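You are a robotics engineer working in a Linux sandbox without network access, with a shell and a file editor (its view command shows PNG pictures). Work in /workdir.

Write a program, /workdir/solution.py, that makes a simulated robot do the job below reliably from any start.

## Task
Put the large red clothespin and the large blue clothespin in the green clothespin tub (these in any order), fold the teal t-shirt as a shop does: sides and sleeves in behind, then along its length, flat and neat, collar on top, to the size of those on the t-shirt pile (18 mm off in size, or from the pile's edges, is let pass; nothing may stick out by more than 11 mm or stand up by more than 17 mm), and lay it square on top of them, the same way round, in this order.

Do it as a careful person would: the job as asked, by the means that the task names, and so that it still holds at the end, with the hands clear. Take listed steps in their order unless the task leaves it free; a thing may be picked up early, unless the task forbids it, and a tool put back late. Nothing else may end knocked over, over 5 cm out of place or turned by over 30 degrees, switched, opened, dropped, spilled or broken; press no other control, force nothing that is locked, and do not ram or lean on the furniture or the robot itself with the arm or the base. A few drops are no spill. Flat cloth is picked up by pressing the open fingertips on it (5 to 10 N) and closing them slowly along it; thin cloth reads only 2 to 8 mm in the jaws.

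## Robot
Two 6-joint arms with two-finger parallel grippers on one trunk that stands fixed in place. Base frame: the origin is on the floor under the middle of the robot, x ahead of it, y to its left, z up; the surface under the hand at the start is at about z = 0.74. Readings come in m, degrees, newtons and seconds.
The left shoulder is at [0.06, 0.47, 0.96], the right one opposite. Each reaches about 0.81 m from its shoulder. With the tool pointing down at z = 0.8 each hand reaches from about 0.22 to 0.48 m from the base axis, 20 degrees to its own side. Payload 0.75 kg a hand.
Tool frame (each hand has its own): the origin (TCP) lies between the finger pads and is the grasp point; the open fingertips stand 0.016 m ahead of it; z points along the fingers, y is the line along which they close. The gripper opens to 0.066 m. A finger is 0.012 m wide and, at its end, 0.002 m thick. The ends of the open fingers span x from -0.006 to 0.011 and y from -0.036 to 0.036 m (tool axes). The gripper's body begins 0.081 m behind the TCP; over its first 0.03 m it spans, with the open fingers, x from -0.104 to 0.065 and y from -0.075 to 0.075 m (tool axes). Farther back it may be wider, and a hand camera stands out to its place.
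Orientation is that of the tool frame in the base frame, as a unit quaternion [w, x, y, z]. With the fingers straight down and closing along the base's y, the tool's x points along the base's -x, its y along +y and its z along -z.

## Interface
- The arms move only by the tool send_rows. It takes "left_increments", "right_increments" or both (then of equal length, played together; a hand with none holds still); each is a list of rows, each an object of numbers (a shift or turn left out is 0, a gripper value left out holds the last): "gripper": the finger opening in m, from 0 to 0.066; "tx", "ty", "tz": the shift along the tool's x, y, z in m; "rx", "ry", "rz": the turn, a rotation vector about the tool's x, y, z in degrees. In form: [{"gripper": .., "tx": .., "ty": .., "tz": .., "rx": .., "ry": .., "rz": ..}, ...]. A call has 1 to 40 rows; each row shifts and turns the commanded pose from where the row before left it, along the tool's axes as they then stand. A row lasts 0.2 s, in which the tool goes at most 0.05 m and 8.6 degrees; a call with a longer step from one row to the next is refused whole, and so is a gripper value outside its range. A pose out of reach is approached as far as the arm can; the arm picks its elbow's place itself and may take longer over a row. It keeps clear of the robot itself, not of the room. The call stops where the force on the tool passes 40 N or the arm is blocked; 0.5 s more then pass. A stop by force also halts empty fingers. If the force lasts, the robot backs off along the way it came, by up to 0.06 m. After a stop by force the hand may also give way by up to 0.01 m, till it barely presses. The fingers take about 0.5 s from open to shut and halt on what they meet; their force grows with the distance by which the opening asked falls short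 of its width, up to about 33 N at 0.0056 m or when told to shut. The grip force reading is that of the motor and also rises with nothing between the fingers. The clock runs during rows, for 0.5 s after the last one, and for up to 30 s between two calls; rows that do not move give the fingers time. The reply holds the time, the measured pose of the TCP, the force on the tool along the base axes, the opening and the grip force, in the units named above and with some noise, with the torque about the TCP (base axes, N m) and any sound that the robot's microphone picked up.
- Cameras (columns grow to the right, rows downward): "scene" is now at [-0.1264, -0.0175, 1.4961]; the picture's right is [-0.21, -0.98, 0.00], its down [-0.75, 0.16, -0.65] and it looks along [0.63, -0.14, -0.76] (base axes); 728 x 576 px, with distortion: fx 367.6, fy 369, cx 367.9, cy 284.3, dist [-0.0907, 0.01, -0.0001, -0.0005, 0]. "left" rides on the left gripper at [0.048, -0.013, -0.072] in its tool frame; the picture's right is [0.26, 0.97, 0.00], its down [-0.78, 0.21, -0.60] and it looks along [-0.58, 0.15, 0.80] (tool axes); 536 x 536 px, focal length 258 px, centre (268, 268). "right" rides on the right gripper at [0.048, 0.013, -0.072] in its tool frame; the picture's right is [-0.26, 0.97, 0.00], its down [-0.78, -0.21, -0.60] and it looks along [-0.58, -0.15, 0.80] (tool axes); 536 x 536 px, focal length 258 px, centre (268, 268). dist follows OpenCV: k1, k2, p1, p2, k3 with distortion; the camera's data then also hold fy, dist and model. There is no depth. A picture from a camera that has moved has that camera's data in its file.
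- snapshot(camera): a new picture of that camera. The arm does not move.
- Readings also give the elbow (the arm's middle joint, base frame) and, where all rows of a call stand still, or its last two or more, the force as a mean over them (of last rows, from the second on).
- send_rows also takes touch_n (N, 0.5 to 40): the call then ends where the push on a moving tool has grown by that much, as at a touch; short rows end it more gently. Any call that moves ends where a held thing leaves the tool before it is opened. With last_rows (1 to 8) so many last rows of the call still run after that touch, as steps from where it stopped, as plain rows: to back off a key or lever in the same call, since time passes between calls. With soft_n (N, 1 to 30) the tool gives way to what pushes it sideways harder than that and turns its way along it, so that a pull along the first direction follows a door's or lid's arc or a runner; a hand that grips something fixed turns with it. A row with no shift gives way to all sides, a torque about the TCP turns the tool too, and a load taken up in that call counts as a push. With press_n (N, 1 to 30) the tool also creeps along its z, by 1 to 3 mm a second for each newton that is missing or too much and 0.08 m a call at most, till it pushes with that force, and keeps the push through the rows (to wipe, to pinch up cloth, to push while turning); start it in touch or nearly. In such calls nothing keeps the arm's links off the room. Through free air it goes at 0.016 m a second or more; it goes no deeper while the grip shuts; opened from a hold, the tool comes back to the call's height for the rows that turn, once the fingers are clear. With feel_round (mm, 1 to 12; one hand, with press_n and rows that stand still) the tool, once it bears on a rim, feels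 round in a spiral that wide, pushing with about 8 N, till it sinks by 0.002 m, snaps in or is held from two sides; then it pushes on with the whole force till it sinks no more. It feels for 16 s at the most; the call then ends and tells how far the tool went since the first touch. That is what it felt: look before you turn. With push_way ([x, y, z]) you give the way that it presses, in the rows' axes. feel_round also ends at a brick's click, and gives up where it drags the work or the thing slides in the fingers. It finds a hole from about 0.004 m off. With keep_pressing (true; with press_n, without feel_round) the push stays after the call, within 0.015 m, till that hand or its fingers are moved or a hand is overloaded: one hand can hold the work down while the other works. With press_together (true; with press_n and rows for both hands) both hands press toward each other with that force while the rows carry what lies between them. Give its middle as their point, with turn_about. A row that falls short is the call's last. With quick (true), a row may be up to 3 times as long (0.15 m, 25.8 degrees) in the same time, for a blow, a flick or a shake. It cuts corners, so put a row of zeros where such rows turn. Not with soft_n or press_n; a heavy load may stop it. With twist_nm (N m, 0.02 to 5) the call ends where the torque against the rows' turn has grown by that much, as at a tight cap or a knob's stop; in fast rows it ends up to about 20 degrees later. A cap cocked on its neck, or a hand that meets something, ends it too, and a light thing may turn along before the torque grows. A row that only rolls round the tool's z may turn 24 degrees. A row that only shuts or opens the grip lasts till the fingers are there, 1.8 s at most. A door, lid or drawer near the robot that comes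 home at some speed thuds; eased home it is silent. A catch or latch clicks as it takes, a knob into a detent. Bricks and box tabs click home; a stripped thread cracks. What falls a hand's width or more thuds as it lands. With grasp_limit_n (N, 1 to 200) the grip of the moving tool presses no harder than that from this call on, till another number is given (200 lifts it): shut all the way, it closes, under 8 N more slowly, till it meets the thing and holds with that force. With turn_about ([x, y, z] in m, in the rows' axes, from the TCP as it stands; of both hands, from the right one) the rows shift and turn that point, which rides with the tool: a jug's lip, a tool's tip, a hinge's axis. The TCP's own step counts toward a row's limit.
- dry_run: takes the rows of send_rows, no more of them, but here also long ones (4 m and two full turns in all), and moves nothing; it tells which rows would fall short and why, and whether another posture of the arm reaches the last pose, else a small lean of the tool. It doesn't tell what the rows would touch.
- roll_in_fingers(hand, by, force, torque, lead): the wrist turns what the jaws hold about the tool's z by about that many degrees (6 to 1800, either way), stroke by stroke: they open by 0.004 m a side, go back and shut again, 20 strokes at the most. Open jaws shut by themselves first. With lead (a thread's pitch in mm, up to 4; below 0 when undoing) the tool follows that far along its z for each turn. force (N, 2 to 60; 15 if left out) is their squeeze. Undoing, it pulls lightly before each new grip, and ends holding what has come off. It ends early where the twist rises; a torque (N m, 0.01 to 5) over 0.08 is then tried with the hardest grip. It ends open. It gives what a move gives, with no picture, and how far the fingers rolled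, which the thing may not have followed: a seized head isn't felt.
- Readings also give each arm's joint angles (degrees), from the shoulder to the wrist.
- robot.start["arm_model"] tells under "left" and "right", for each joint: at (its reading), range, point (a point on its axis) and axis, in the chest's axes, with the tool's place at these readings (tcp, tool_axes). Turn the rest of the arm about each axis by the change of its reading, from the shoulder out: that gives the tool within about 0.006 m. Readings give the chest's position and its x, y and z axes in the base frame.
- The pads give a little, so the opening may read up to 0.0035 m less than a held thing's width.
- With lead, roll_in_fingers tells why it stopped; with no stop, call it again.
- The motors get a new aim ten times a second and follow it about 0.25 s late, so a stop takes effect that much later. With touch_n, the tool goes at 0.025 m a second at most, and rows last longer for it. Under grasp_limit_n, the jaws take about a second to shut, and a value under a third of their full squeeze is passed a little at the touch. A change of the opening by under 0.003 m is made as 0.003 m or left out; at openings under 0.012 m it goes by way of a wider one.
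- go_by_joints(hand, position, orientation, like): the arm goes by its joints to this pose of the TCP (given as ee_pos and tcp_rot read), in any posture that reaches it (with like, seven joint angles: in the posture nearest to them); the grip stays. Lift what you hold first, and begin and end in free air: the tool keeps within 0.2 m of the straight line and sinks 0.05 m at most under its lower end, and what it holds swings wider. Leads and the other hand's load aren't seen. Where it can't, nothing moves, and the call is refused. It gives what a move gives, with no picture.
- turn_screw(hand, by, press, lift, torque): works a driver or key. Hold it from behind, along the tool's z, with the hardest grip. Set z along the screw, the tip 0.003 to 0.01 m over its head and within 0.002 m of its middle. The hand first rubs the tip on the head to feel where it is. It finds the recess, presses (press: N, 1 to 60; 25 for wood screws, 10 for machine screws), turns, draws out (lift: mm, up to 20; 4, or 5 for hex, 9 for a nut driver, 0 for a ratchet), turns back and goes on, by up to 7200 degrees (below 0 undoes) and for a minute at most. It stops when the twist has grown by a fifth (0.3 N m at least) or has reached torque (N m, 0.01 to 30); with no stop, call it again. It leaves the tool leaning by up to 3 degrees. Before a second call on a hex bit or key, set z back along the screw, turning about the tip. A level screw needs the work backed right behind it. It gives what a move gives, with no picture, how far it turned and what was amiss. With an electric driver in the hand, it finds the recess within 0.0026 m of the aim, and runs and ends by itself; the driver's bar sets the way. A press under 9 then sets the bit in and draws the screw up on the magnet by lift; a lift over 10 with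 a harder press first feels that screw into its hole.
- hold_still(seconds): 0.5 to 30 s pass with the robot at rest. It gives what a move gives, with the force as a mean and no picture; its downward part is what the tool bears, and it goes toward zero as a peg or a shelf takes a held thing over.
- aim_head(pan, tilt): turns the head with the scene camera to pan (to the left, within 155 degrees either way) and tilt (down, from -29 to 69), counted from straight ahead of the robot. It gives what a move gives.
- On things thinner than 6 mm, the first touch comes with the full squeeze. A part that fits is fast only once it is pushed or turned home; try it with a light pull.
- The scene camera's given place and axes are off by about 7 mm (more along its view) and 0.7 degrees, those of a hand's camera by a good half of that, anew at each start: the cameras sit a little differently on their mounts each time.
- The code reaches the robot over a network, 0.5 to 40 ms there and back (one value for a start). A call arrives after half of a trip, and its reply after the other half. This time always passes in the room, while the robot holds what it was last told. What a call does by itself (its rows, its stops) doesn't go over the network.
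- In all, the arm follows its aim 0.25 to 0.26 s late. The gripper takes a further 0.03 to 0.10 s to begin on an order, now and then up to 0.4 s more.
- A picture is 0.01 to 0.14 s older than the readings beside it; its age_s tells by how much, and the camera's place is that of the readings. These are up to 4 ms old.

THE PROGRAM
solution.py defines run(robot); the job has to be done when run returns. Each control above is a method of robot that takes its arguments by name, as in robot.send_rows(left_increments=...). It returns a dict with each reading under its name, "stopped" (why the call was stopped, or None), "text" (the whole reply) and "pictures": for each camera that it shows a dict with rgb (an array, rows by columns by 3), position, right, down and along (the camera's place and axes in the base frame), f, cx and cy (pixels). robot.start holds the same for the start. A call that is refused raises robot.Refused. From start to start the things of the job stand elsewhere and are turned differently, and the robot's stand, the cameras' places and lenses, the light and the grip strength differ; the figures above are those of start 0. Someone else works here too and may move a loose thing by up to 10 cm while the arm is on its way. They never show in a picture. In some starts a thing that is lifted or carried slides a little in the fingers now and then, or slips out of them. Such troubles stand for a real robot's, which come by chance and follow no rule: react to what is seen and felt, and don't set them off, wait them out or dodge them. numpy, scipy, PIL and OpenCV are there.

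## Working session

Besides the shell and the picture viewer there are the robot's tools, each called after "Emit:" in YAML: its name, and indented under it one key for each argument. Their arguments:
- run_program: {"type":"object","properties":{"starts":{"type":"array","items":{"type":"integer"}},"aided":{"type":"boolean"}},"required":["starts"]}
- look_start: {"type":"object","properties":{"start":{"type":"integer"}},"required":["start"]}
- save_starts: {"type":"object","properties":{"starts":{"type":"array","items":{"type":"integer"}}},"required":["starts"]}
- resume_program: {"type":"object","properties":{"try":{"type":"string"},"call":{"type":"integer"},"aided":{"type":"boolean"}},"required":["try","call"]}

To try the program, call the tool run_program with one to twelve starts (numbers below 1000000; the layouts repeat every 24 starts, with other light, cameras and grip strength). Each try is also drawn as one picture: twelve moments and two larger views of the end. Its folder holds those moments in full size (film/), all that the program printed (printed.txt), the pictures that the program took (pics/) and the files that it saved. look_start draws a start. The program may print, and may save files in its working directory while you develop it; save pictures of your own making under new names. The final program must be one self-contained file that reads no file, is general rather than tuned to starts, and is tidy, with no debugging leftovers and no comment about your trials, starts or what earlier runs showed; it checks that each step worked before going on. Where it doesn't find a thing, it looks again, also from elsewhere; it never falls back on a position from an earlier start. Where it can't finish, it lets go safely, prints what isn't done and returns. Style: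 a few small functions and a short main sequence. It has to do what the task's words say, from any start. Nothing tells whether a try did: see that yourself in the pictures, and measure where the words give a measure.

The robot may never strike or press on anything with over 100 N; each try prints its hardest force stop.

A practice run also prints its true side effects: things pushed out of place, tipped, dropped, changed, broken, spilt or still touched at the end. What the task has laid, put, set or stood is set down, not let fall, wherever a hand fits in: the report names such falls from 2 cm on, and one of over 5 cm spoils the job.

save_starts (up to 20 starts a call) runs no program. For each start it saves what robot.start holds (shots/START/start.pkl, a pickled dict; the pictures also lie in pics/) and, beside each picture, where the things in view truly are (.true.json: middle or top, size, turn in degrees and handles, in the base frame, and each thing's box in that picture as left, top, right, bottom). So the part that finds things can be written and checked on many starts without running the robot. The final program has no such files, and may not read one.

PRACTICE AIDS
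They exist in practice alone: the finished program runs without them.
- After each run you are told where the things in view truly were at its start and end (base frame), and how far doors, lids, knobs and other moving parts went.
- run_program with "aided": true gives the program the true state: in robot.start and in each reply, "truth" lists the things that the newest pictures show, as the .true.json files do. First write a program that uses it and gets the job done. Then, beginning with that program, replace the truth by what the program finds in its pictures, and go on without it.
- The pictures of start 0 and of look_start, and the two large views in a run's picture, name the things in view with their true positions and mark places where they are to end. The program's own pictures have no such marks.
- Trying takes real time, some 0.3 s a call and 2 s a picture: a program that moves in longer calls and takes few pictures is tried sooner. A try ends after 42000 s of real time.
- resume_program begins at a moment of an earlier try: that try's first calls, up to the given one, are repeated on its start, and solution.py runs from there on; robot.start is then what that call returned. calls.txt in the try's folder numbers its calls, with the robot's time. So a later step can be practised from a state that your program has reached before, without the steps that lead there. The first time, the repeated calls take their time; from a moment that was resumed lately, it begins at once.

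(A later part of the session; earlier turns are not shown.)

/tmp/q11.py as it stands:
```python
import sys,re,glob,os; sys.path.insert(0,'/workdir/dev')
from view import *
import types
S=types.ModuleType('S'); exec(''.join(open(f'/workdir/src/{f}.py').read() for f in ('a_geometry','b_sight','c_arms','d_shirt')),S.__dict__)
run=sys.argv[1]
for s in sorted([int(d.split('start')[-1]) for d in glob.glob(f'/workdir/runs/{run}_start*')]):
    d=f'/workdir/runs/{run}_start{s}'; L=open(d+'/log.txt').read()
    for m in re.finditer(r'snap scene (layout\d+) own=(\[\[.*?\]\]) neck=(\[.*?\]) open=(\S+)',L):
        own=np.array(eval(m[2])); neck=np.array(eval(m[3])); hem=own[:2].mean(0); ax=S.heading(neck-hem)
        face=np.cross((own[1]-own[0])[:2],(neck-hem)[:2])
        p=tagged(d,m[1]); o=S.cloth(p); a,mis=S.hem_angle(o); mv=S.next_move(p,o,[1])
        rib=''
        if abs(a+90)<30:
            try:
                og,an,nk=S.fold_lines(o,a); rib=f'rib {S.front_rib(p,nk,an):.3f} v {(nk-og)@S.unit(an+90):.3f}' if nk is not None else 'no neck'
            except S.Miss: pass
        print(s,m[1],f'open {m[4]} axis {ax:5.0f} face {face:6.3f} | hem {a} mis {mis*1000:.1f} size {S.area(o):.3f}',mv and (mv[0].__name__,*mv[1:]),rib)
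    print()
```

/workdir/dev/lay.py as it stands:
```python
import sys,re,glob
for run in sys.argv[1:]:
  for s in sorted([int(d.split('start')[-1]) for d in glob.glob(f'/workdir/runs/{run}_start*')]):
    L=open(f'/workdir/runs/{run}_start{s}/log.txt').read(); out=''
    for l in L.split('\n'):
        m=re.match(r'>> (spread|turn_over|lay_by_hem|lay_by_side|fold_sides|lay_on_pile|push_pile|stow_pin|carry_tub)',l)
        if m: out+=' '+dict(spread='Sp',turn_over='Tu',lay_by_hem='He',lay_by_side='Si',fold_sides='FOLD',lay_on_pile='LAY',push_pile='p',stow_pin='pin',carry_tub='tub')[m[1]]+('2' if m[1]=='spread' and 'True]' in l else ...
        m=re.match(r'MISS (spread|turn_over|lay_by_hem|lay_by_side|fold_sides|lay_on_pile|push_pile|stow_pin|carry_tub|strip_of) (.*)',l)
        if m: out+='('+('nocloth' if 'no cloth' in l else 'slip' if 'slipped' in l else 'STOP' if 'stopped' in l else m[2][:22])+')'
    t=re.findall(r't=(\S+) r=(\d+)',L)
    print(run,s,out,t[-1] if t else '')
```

View /tmp/m2.png

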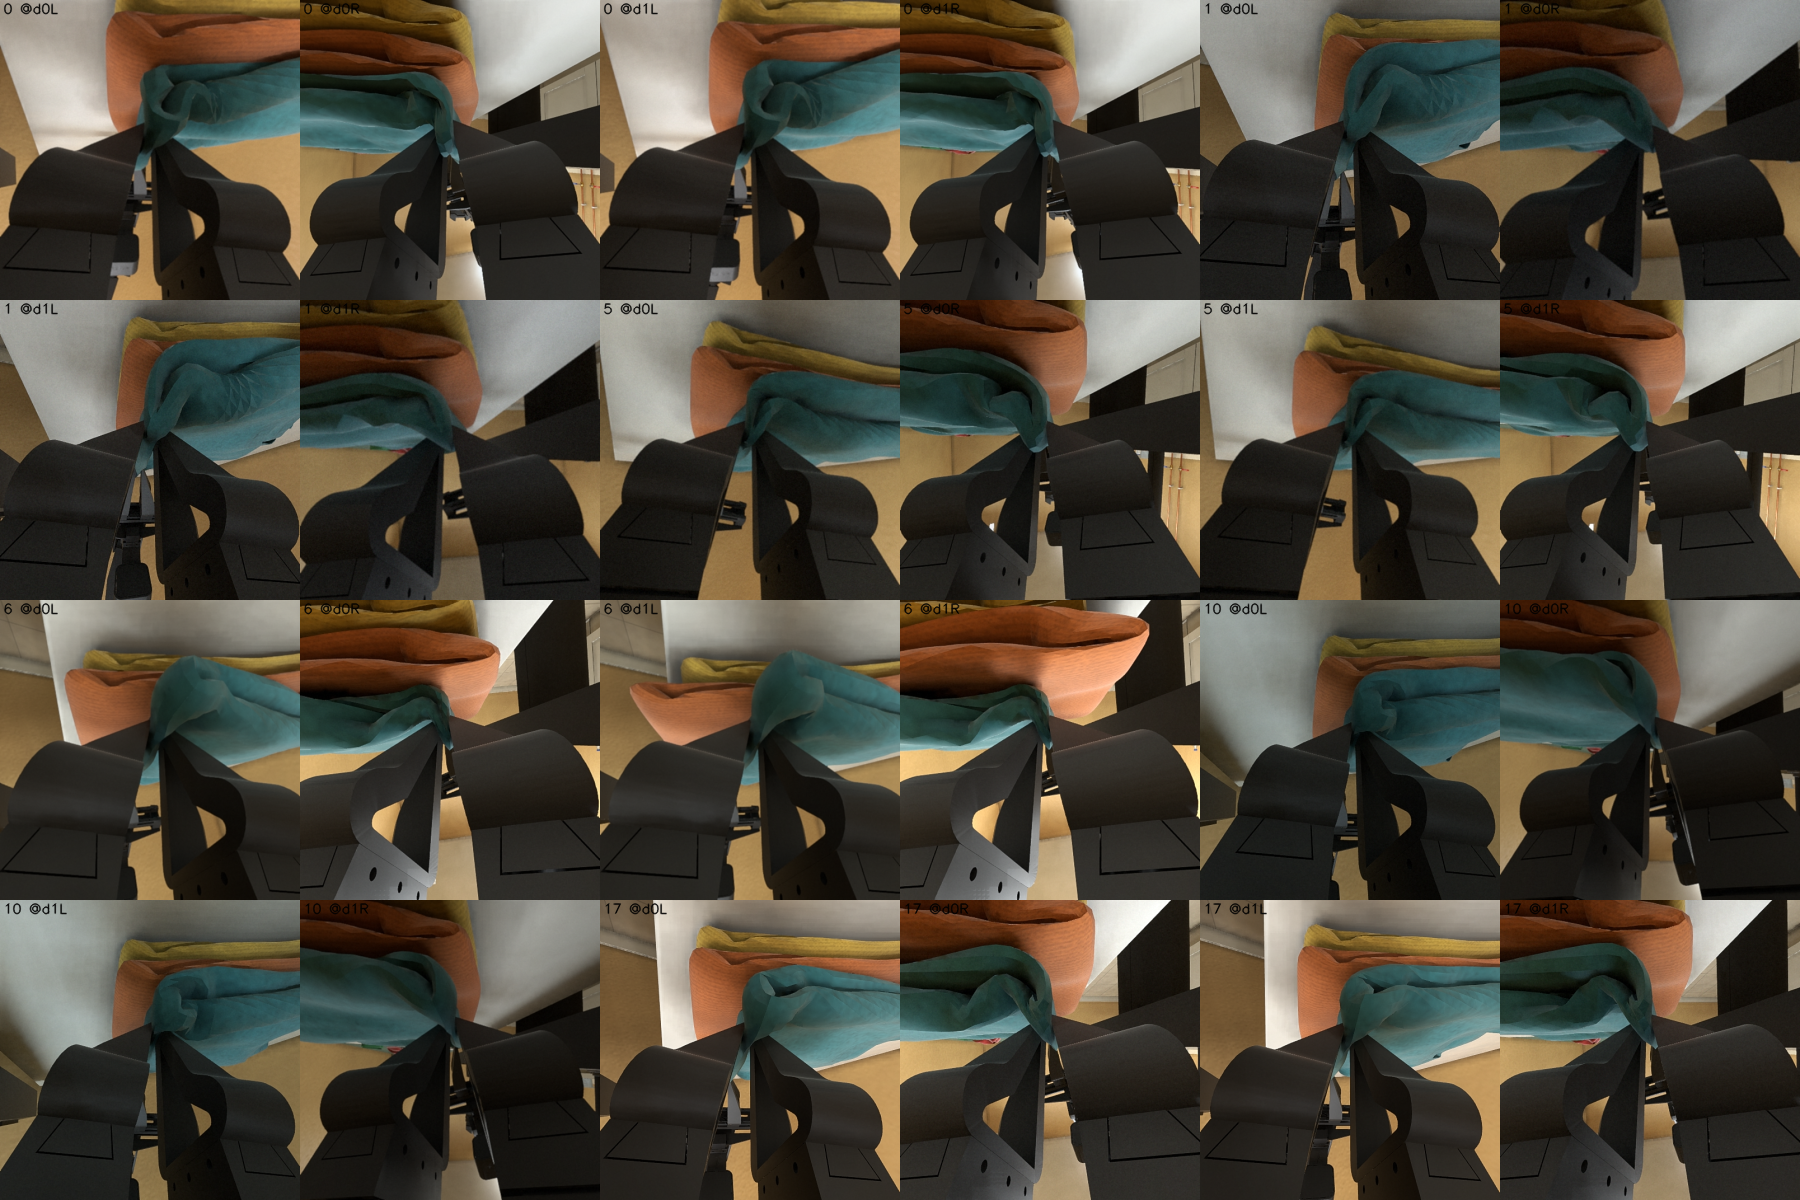

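View /tmp/m.png

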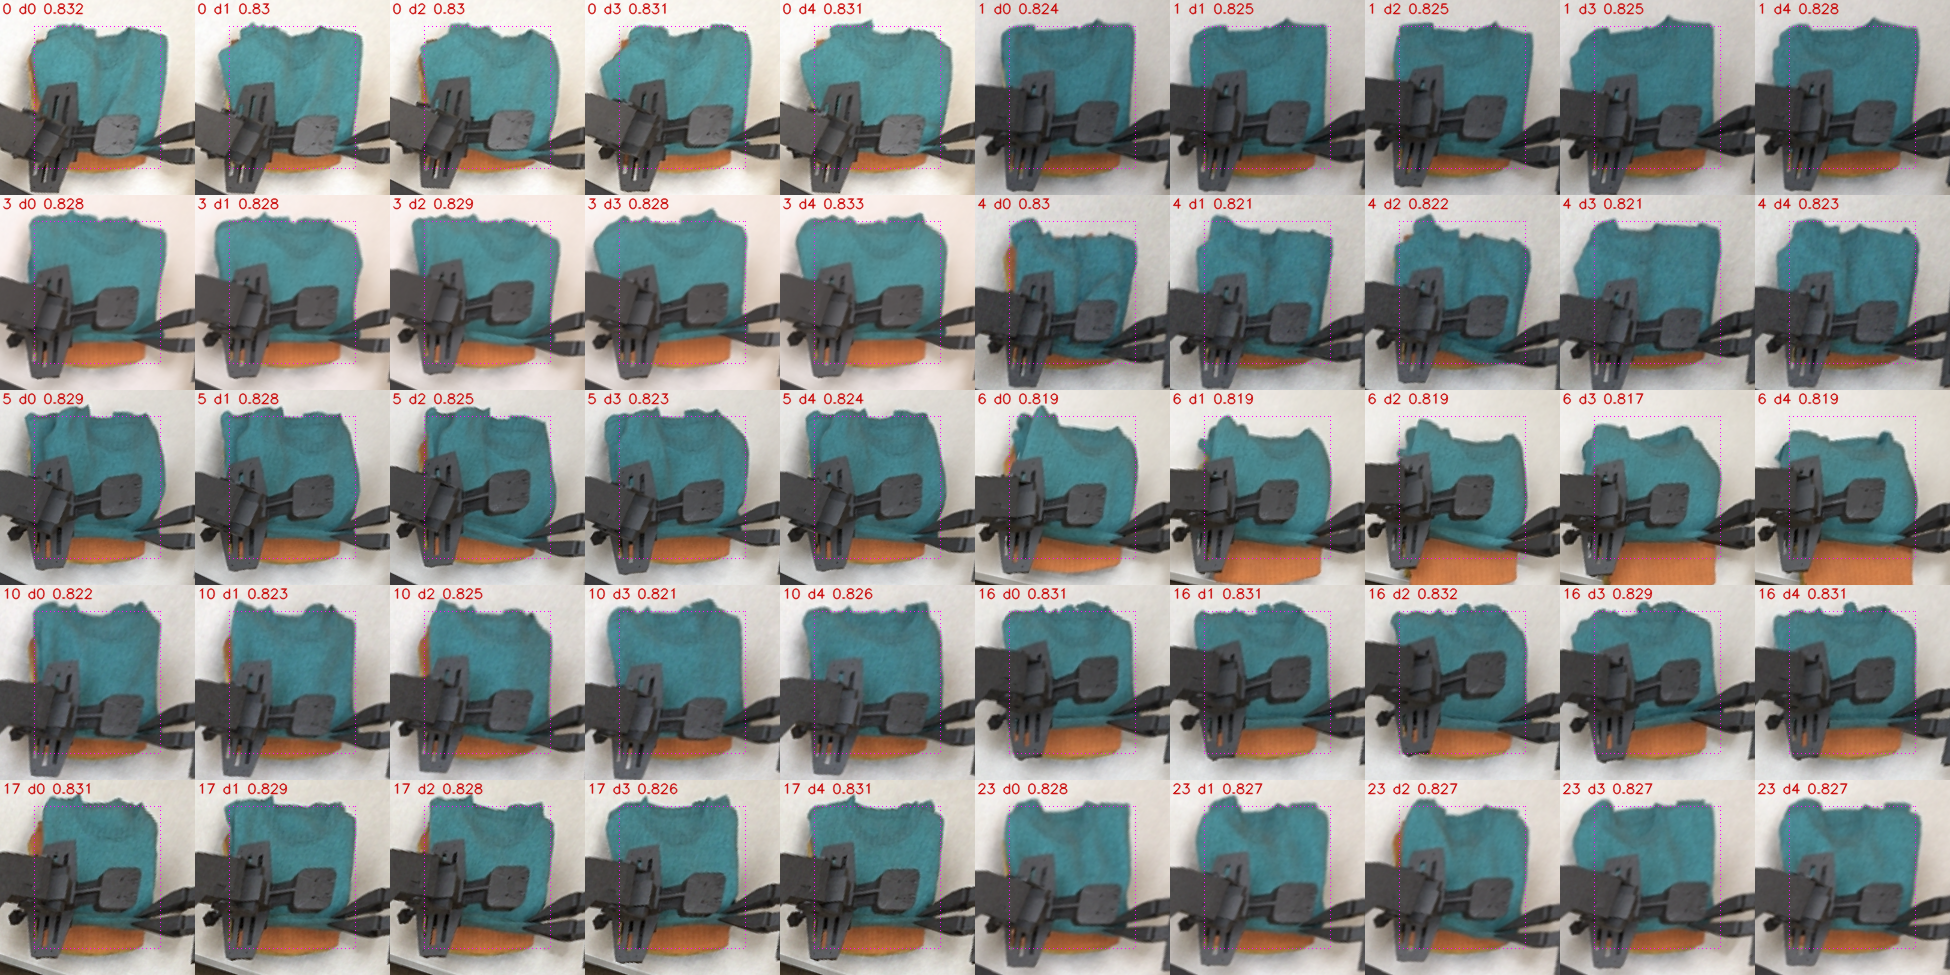

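```bash
cd /workdir; python3 dev/lay.py 028; python3 /tmp/q11.py 028; COLS=10 python3 dev/view.py 028 3,6,15,16,7,10 layout4,layout5,layout6,layout7,layout8,layout9,layout10,layout11,layout12,layout13 0.2 0.9 -0.35 0.4 0.004
```

```text
028 0  pin pin tub Sp He Si- FOLD p p LAY(forced redo) p p Sp He Si- Si FOLD p p LAY p p tub ('626.9', '7669')
028 1  pin pin tub Sp He Si- FOLD p p LAY(forced redo) p p Sp He Si- Si FOLD p p LAY p p tub ('673.8', '8251')
028 3  pin pin tub Sp He Si- FOLD p p LAY(forced redo) p p Sp Tu Tu Tu Tu He Si- Si Tu tub ('590.8', '7524')
028 4  pin pin tub Sp He Si- FOLD p p LAY(forced redo) p p p p p Sp Tu Si Tu Tu He Si- Si FOLD p p LAY p p p tub ('743.8', '8332')
028 5  pin pin tub Sp He Si- FOLD p p LAY(forced redo) p p Sp Tu FOLD p p LAY p p tub ('636.7', '7917')
028 6  pin pin tub Sp He Si-(STOP) Si- FOLD p p p p p LAY(forced redo) p p p Sp Tu Tu(STOP) Tu Sp Tu Tu Tu tub ('675.5', '8297')
028 7  pin pin tub Sp He Si- FOLD p(STOP) Sp Tu He Si- Si Tu Tu He Si- tub ('384.7', '4435')
028 10  pin pin tub Sp He Si- FOLD p p LAY(forced redo) p p Sp(nocloth) Sp Tu He Si- Si FOLD p p LAY p p tub(the grip is empty) tub ('689.2', '8054')
028 15  pin pin tub Sp(STOP) Sp Tu Tu Tu(nocloth) Sp Tu Sp Tu Tu Si- Si Si Si tub ('434.2', '5713')
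028 16  pin pin tub Sp He Si- FOLD p p LAY(STOP) p p Sp Tu Tu Tu Tu Sp(STOP) Tu Tu tub ('494.8', '6323')
028 17  pin pin tub Sp He Si- FOLD p p LAY(forced redo) p p Sp(nocloth) Sp Tu He Si- Si FOLD p p LAY p p tub ('710.6', '8378')
028 23  pin pin tub Sp He Si- FOLD p p LAY(forced redo) p p Sp Tu He Si- Si FOLD p p LAY p p tub(the grip is empty) tub ('677.4', '7805')
0 layout0 open 0.22 axis   -10 face -0.000 | hem -24 mis 25.1 size 0.039 ('spread',) 
0 layout1 open 0.63 axis  -166 face  0.051 | hem -171 mis 2.5 size 0.109 ('lay_by_hem', -171) 
0 layout2 open 0.9 axis   180 face  0.141 | hem -180 mis 3.7 size 0.162 ('lay_by_side', -180, -1) 
0 layout3 open 0.9 axis   -86 face  0.140 | hem -84 mis 4.9 size 0.162 None rib 0.078 v -0.012
0 layout4 open 0.13 axis   -38 face  0.008 | hem -33 mis 51.5 size 0.025 ('spread',) 
0 layout5 open 0.7 axis   176 face -0.068 | hem -180 mis 3.4 size 0.123 ('lay_by_hem', -180) 
0 layout6 open 0.91 axis  -177 face -0.140 | hem -177 mis 2.6 size 0.163 ('lay_by_side', -177, -1) 
0 layout7 open 0.84 axis   -92 face -0.142 | hem -93 mis 3.3 size 0.153 ('lay_by_side', -93, 1) rib 0.014 v -0.021
0 layout8 open 0.82 axis   -96 face  0.134 | hem -93 mis 7.6 size 0.148 None rib 0.058 v -0.012

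1 layout0 open 0.22 axis     9 face -0.000 | hem -3 mis 24.0 size 0.041 ('spread',) 
1 layout1 open 0.63 axis  -162 face  0.050 | hem -171 mis 3.1 size 0.114 ('lay_by_hem', -171) 
1 layout2 open 0.88 axis  -173 face  0.145 | hem -180 mis 5.4 size 0.165 ('lay_by_side', -180, -1) 
1 layout3 open 0.91 axis   -84 face  0.152 | hem -84 mis 6.4 size 0.171 None rib 0.090 v -0.011
1 layout4 open 0.15 axis   -19 face  0.006 | hem -15 mis 43.5 size 0.032 ('spread',) 
1 layout5 open 0.68 axis   175 face -0.061 | hem -180 mis 4.2 size 0.127 ('lay_by_hem', -180) 
1 layout6 open 0.9 axis   178 face -0.140 | hem -180 mis 3.1 size 0.167 ('lay_by_side', -180, -1) 
1 layout7 open 0.86 axis   -89 face -0.143 | hem -87 mis 5.3 size 0.162 ('lay_by_side', -87, 1) rib 0.015 v -0.005
1 layout8 open 0.8 axis   -94 face  0.121 | hem -90 mis 7.2 size 0.153 None rib 0.075 v -0.026

3 layout0 open 0.22 axis    -7 face -0.000 | hem -15 mis 25.3 size 0.037 ('spread',) 
3 layout1 open 0.65 axis  -161 face  0.056 | hem -168 mis 3.1 size 0.112 ('lay_by_hem', -168) 
3 layout2 open 0.89 axis   178 face  0.136 | hem -183 mis 3.7 size 0.159 ('lay_by_side', -183, -1) 
3 layout3 open 0.9 axis   -82 face  0.140 | hem -78 mis 5.3 size 0.160 None rib 0.077 v 0.008
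3 layout4 open 0.14 axis   -73 face  0.007 | hem -78 mis 53.0 size 0.025 ('spread',) no neck
3 layout5 open 0.53 axis    99 face -0.096 | hem -228 mis 12.5 size 0.089 ('turn_over',) 
3 layout6 open 0.85 axis    80 face  0.129 | hem 81 mis 5.1 size 0.152 ('turn_over',) 
3 layout7 open 0.72 axis    91 face -0.108 | hem 87 mis 12.7 size 0.129 ('turn_over',) 
3 layout8 open 0.72 axis    83 face  0.012 | hem -96 mis 11.4 size 0.127 ('turn_over',) no neck
3 layout9 open 0.71 axis   152 face -0.093 | hem -195 mis 2.5 size 0.122 ('lay_by_hem', -195) 
3 layout10 open 0.87 axis   179 face -0.143 | hem -180 mis 3.2 size 0.153 ('lay_by_side', -180, -1) 
3 layout11 open 0.88 axis   -87 face -0.148 | hem -87 mis 3.0 size 0.156 ('lay_by_side', -87, 1) rib 0.010 v -0.004
3 layout12 open 0.82 axis   -95 face  0.119 | hem -90 mis 11.3 size 0.144 ('turn_over',) rib 0.063 v -0.024
3 layout13 open 0.76 axis   -72 face -0.014 | hem -207 mis 15.8 size 0.135 ('turn_over',) 

4 layout0 open 0.22 axis     7 face -0.000 | hem -9 mis 25.3 size 0.039 ('spread',) 
4 layout1 open 0.64 axis  -171 face  0.049 | hem -174 mis 2.7 size 0.111 ('lay_by_hem', -174) 
4 layout2 open 0.94 axis  -179 face  0.147 | hem -183 mis 3.8 size 0.169 ('lay_by_side', -183, -1) 
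4 layout3 open 0.92 axis   -85 face  0.147 | hem -84 mis 5.5 size 0.168 None rib 0.089 v 0.006
4 layout4 open 0.16 axis     8 face  0.008 | hem -27 mis 53.9 size 0.029 ('spread',) 
4 layout5 open 0.34 axis  -119 face -0.045 | hem -216 mis 16.4 size 0.058 ('turn_over',) 
4 layout6 open 0.8 axis   -84 face  0.130 | hem -78 mis 5.6 size 0.145 ('lay_by_side', -78, 1) no neck
4 layout7 open 0.74 axis   -95 face -0.118 | hem -96 mis 11.2 size 0.134 ('turn_over',) rib 0.048 v -0.027
4 layout8 open 0.67 axis   -70 face -0.022 | hem -201 mis 16.0 size 0.121 ('turn_over',) 
4 layout9 open 0.71 axis  -171 face -0.078 | hem -180 mis 3.1 size 0.125 ('lay_by_hem', -180) 
4 layout10 open 0.89 axis  -176 face -0.141 | hem -180 mis 4.1 size 0.162 ('lay_by_side', -180, -1) 
4 layout11 open 0.84 axis   -86 face -0.139 | hem -87 mis 4.1 size 0.153 ('lay_by_side', -87, 1) no neck
4 layout12 open 0.81 axis   -94 face  0.126 | hem -90 mis 8.0 size 0.146 None rib 0.089 v -0.021

5 layout0 open 0.22 axis    15 face -0.000 | hem 3 mis 25.0 size 0.040 ('spread',) 
5 layout1 open 0.64 axis  -158 face  0.049 | hem -168 mis 2.5 size 0.115 ('lay_by_hem', -168) 
5 layout2 open 0.92 axis  -179 face  0.136 | hem -183 mis 3.7 size 0.168 ('lay_by_side', -183, -1) 
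5 layout3 open 0.91 axis   -83 face  0.149 | hem -84 mis 3.0 size 0.168 None rib 0.081 v -0.009
5 layout4 open 0.14 axis   -45 face  0.006 | hem -210 mis 51.3 size 0.027 ('spread',) 
5 layout5 open 0.43 axis   -72 face -0.025 | hem -204 mis 18.1 size 0.075 ('turn_over',) 
5 layout6 open 0.83 axis   -86 face  0.130 | hem -84 mis 4.2 size 0.152 None rib 0.063 v 0.024

6 layout0 open 0.22 axis     9 face -0.000 | hem -6 mis 25.9 size 0.039 ('spread',) 
6 layout1 open 0.62 axis  -176 face  0.049 | hem -174 mis 2.7 size 0.107 ('lay_by_hem', -174) 
6 layout2 open 0.94 axis   179 face  0.137 | hem -180 mis 2.5 size 0.169 ('lay_by_side', -180, -1) 
6 layout3 open 0.94 axis   179 face  0.138 | hem -180 mis 2.2 size 0.169 ('lay_by_side', -180, -1) 
6 layout4 open 0.89 axis   -87 face  0.154 | hem -84 mis 2.5 size 0.158 None rib 0.085 v -0.002
6 layout5 open 0.19 axis    10 face  0.004 | hem -225 mis 45.6 size 0.032 ('spread',) 
6 layout6 open 0.54 axis   102 face -0.080 | hem -240 mis 12.6 size 0.091 ('turn_over',) 
6 layout7 open 0.8 axis    76 face  0.114 | hem 75 mis 9.4 size 0.141 ('turn_over',) 
6 layout8 open 0.82 axis    71 face  0.133 | hem 75 mis 3.7 size 0.144 ('turn_over',) 
6 layout9 open 0.66 axis    86 face -0.090 | hem -105 mis 15.9 size 0.121 ('turn_over',) no neck
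6 layout10 open 0.51 axis   108 face -0.019 | hem 3 mis 18.2 size 0.087 ('turn_over',) 
6 layout11 open 0.53 axis   103 face  0.047 | hem -165 mis 17.2 size 0.091 ('turn_over',) 
6 layout12 open 0.58 axis   108 face -0.052 | hem -249 mis 12.0 size 0.101 ('turn_over',) 
6 layout13 open 0.56 axis   100 face  0.065 | hem -111 mis 15.0 size 0.096 ('turn_over',) no neck

7 layout0 open 0.22 axis   -18 face -0.000 | hem -33 mis 23.8 size 0.040 ('spread',) 
7 layout1 open 0.67 axis  -165 face  0.070 | hem -165 mis 3.6 size 0.119 ('lay_by_hem', -165) 
7 layout2 open 0.96 axis   179 face  0.145 | hem -180 mis 4.5 size 0.179 ('lay_by_side', -180, -1) 
7 layout3 open 0.9 axis   -90 face  0.149 | hem -87 mis 5.1 size 0.165 None rib 0.087 v -0.005
7 layout4 open 0.51 axis   -79 face  0.033 | hem 12 mis 26.4 size 0.094 ('turn_over',) 
7 layout5 open 0.62 axis   -67 face -0.052 | hem -195 mis 16.5 size 0.108 ('turn_over',) 
7 layout6 open 0.79 axis  -172 face -0.094 | hem -177 mis 4.2 size 0.143 ('lay_by_hem', -177) 
7 layout7 open 0.96 axis  -177 face -0.143 | hem -177 mis 4.3 size 0.177 ('lay_by_side', -177, -1) 
7 layout8 open 0.83 axis   -88 face -0.142 | hem -90 mis 2.8 size 0.154 ('lay_by_side', -90, 1) rib 0.010 v 0.003
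7 layout9 open 0.81 axis   -93 face  0.124 | hem -87 mis 10.7 size 0.147 ('turn_over',) rib 0.068 v -0.024
7 layout10 open 0.81 axis   -69 face -0.016 | hem -270 mis 16.4 size 0.148 ('turn_over',) 
7 layout11 open 0.74 axis  -142 face  0.078 | hem -159 mis 4.5 size 0.133 ('lay_by_hem', -159) 
7 layout12 open 0.9 axis  -179 face  0.132 | hem -180 mis 3.7 size 0.168 ('lay_by_side', -180, -1) 
7 layout13 open 0.88 axis   -90 face  0.136 | hem -87 mis 4.8 size 0.166 None rib 0.095 v -0.009

10 layout0 open 0.22 axis     9 face -0.000 | hem -6 mis 24.3 size 0.039 ('spread',) 
10 layout1 open 0.66 axis  -161 face  0.059 | hem -171 mis 3.1 size 0.118 ('lay_by_hem', -171) 
10 layout2 open 0.9 axis  -176 face  0.143 | hem -180 mis 4.0 size 0.165 ('lay_by_side', -180, -1) 
10 layout3 open 0.89 axis   -89 face  0.141 | hem -90 mis 5.3 size 0.165 None rib 0.092 v -0.002
10 layout4 open 0.14 axis   -52 face  0.004 | hem -51 mis 52.5 size 0.026 ('spread',) 
10 layout5 open 0.14 axis   -48 face  0.003 | hem -42 mis 55.1 size 0.026 ('spread',) 
10 layout6 open 0.61 axis    73 face -0.052 | hem -162 mis 17.0 size 0.107 ('turn_over',) 
10 layout7 open 0.78 axis   175 face -0.096 | hem -183 mis 3.7 size 0.141 ('lay_by_hem', -183) 
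10 layout8 open 0.94 axis   180 face -0.153 | hem -180 mis 3.7 size 0.171 ('lay_by_side', -180, -1) 
10 layout9 open 0.91 axis   -89 face -0.158 | hem -90 mis 3.0 size 0.166 ('lay_by_side', -90, 1) rib 0.011 v -0.007
10 layout10 open 0.84 axis   -95 face  0.137 | hem -93 mis 6.0 size 0.153 None rib 0.070 v -0.002

15 layout0 open 0.22 axis   -29 face -0.000 | hem -45 mis 24.1 size 0.038 ('spread',) 
15 layout1 open 0.17 axis    19 face  0.001 | hem -51 mis 46.9 size 0.028 ('spread',) 
15 layout2 open 0.54 axis    96 face  0.062 | hem -228 mis 14.7 size 0.096 ('turn_over',) 
15 layout3 open 0.47 axis   108 face -0.060 | hem -270 mis 15.0 size 0.082 ('turn_over',) 
15 layout4 open 0.42 axis   101 face  0.053 | hem -141 mis 19.2 size 0.072 ('turn_over',) 
15 layout5 open 0.42 axis   100 face  0.053 | hem -141 mis 18.7 size 0.072 ('turn_over',) 
15 layout6 open 0.42 axis   100 face  0.053 | hem -138 mis 18.6 size 0.072 ('turn_over',) 
15 layout7 open 0.55 axis    85 face  0.032 | hem -132 mis 13.9 size 0.098 ('turn_over',) 
15 layout8 open 0.67 axis    80 face  0.061 | hem -264 mis 12.5 size 0.120 ('spread',) 
15 layout9 open 0.55 axis    94 face -0.051 | hem -138 mis 15.1 size 0.098 ('turn_over',) 
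15 layout10 open 0.82 axis    83 face -0.114 | hem 81 mis 7.2 size 0.151 ('turn_over',) 
15 layout11 open 0.73 axis   139 face  0.092 | hem -204 mis 7.7 size 0.131 ('lay_by_side', -204, -1) 
15 layout12 open 0.76 axis   -97 face  0.104 | hem -81 mis 7.6 size 0.139 ('lay_by_side', -81, 1) no neck
15 layout13 open 0.89 axis   -87 face -0.142 | hem -87 mis 3.9 size 0.161 ('lay_by_side', -87, 1) rib 0.029 v 0.011
15 layout14 open 0.84 axis   -92 face  0.131 | hem -90 mis 5.6 size 0.153 ('lay_by_side', -90, 1) no neck
15 layout15 open 0.82 axis   -90 face -0.117 | hem -93 mis 3.9 size 0.150 ('lay_by_side', -93, 1) rib 0.010 v 0.022

16 layout0 open 0.22 axis    15 face -0.001 | hem 0 mis 26.2 size 0.038 ('spread',) 
16 layout1 open 0.65 axis  -161 face  0.056 | hem -168 mis 3.8 size 0.111 ('lay_by_hem', -168) 
16 layout2 open 0.93 axis   180 face  0.144 | hem -180 mis 2.8 size 0.161 ('lay_by_side', -180, -1) 
16 layout3 open 0.91 axis   -86 face  0.147 | hem -84 mis 3.8 size 0.158 None rib 0.088 v 0.016
16 layout4 open 0.15 axis    14 face  0.000 | hem -63 mis 45.4 size 0.028 ('spread',) no neck
16 layout5 open 0.59 axis   106 face  0.131 | hem -237 mis 12.5 size 0.102 ('turn_over',) 
16 layout6 open 0.86 axis    87 face -0.127 | hem 84 mis 6.2 size 0.152 ('turn_over',) 
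16 layout7 open 0.79 axis    80 face  0.084 | hem -87 mis 11.9 size 0.139 ('turn_over',) no neck
16 layout8 open 0.71 axis    85 face -0.104 | hem -270 mis 4.0 size 0.129 ('turn_over',) 
16 layout9 open 0.64 axis    77 face  0.007 | hem -99 mis 16.5 size 0.111 ('turn_over',) no neck
16 layout10 open 0.63 axis    77 face  0.007 | hem -96 mis 15.4 size 0.111 ('turn_over',) no neck
16 layout11 open 0.76 axis    90 face -0.093 | hem -267 mis 3.5 size 0.133 ('turn_over',) 
16 layout12 open 0.61 axis   119 face  0.056 | hem 0 mis 18.1 size 0.107 ('turn_over',) 

17 layout0 open 0.22 axis   -16 face -0.000 | hem -30 mis 24.6 size 0.039 ('spread',) 
17 layout1 open 0.64 axis  -173 face  0.043 | hem -174 mis 2.7 size 0.112 ('lay_by_hem', -174) 
17 layout2 open 0.93 axis   178 face  0.141 | hem -180 mis 2.3 size 0.173 ('lay_by_side', -180, -1) 
17 layout3 open 0.91 axis   -89 face  0.148 | hem -87 mis 3.3 size 0.166 None rib 0.092 v -0.000
17 layout4 open 0.14 axis   -17 face  0.006 | hem -141 mis 50.5 size 0.028 ('spread',) 
17 layout5 open 0.15 axis    -2 face  0.006 | hem -117 mis 45.8 size 0.028 ('spread',) no neck
17 layout6 open 0.33 axis   -86 face -0.020 | hem -216 mis 15.4 size 0.053 ('turn_over',) 
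17 layout7 open 0.75 axis     7 face  0.112 | hem 0 mis 6.7 size 0.135 ('lay_by_hem', 0) 
17 layout8 open 0.8 axis  -170 face -0.130 | hem -177 mis 7.9 size 0.142 ('lay_by_side', -177, -1) 
17 layout9 open 0.9 axis   -88 face -0.143 | hem -87 mis 3.3 size 0.161 ('lay_by_side', -87, 1) rib 0.011 v 0.007
17 layout10 open 0.85 axis   -94 face  0.134 | hem -90 mis 7.2 size 0.151 None rib 0.067 v -0.014

23 layout0 open 0.22 axis   -20 face -0.000 | hem -36 mis 25.4 size 0.038 ('spread',) 
23 layout1 open 0.65 axis  -159 face  0.054 | hem -168 mis 2.6 size 0.111 ('lay_by_hem', -168) 
23 layout2 open 0.91 axis   178 face  0.151 | hem -183 mis 2.1 size 0.163 ('lay_by_side', -183, -1) 
23 layout3 open 0.89 axis   -87 face  0.146 | hem -84 mis 3.5 size 0.155 None rib 0.090 v -0.001
23 layout4 open 0.16 axis    10 face  0.004 | hem -3 mis 47.9 size 0.030 ('spread',) 
23 layout5 open 0.6 axis    73 face -0.053 | hem -150 mis 17.5 size 0.104 ('turn_over',) 
23 layout6 open 0.78 axis   180 face -0.093 | hem -180 mis 4.0 size 0.136 ('lay_by_hem', -180) 
23 layout7 open 0.93 axis  -179 face -0.142 | hem -180 mis 3.7 size 0.164 ('lay_by_side', -180, -1) 
23 layout8 open 0.88 axis   -88 face -0.149 | hem -90 mis 3.3 size 0.155 ('lay_by_side', -90, 1) rib 0.005 v 0.002
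23 layout9 open 0.86 axis   -93 face  0.148 | hem -90 mis 4.3 size 0.153 None rib 0.087 v 0.006
/tmp/q11.py:10: DeprecationWarning: Arrays of 2-dimensional vectors are deprecated. Use arrays of 3-dimensional vectors instead. (deprecated in NumPy 2.0)
  face=np.cross((own[1]-own[0])[:2],(neck-hem)[:2])
```

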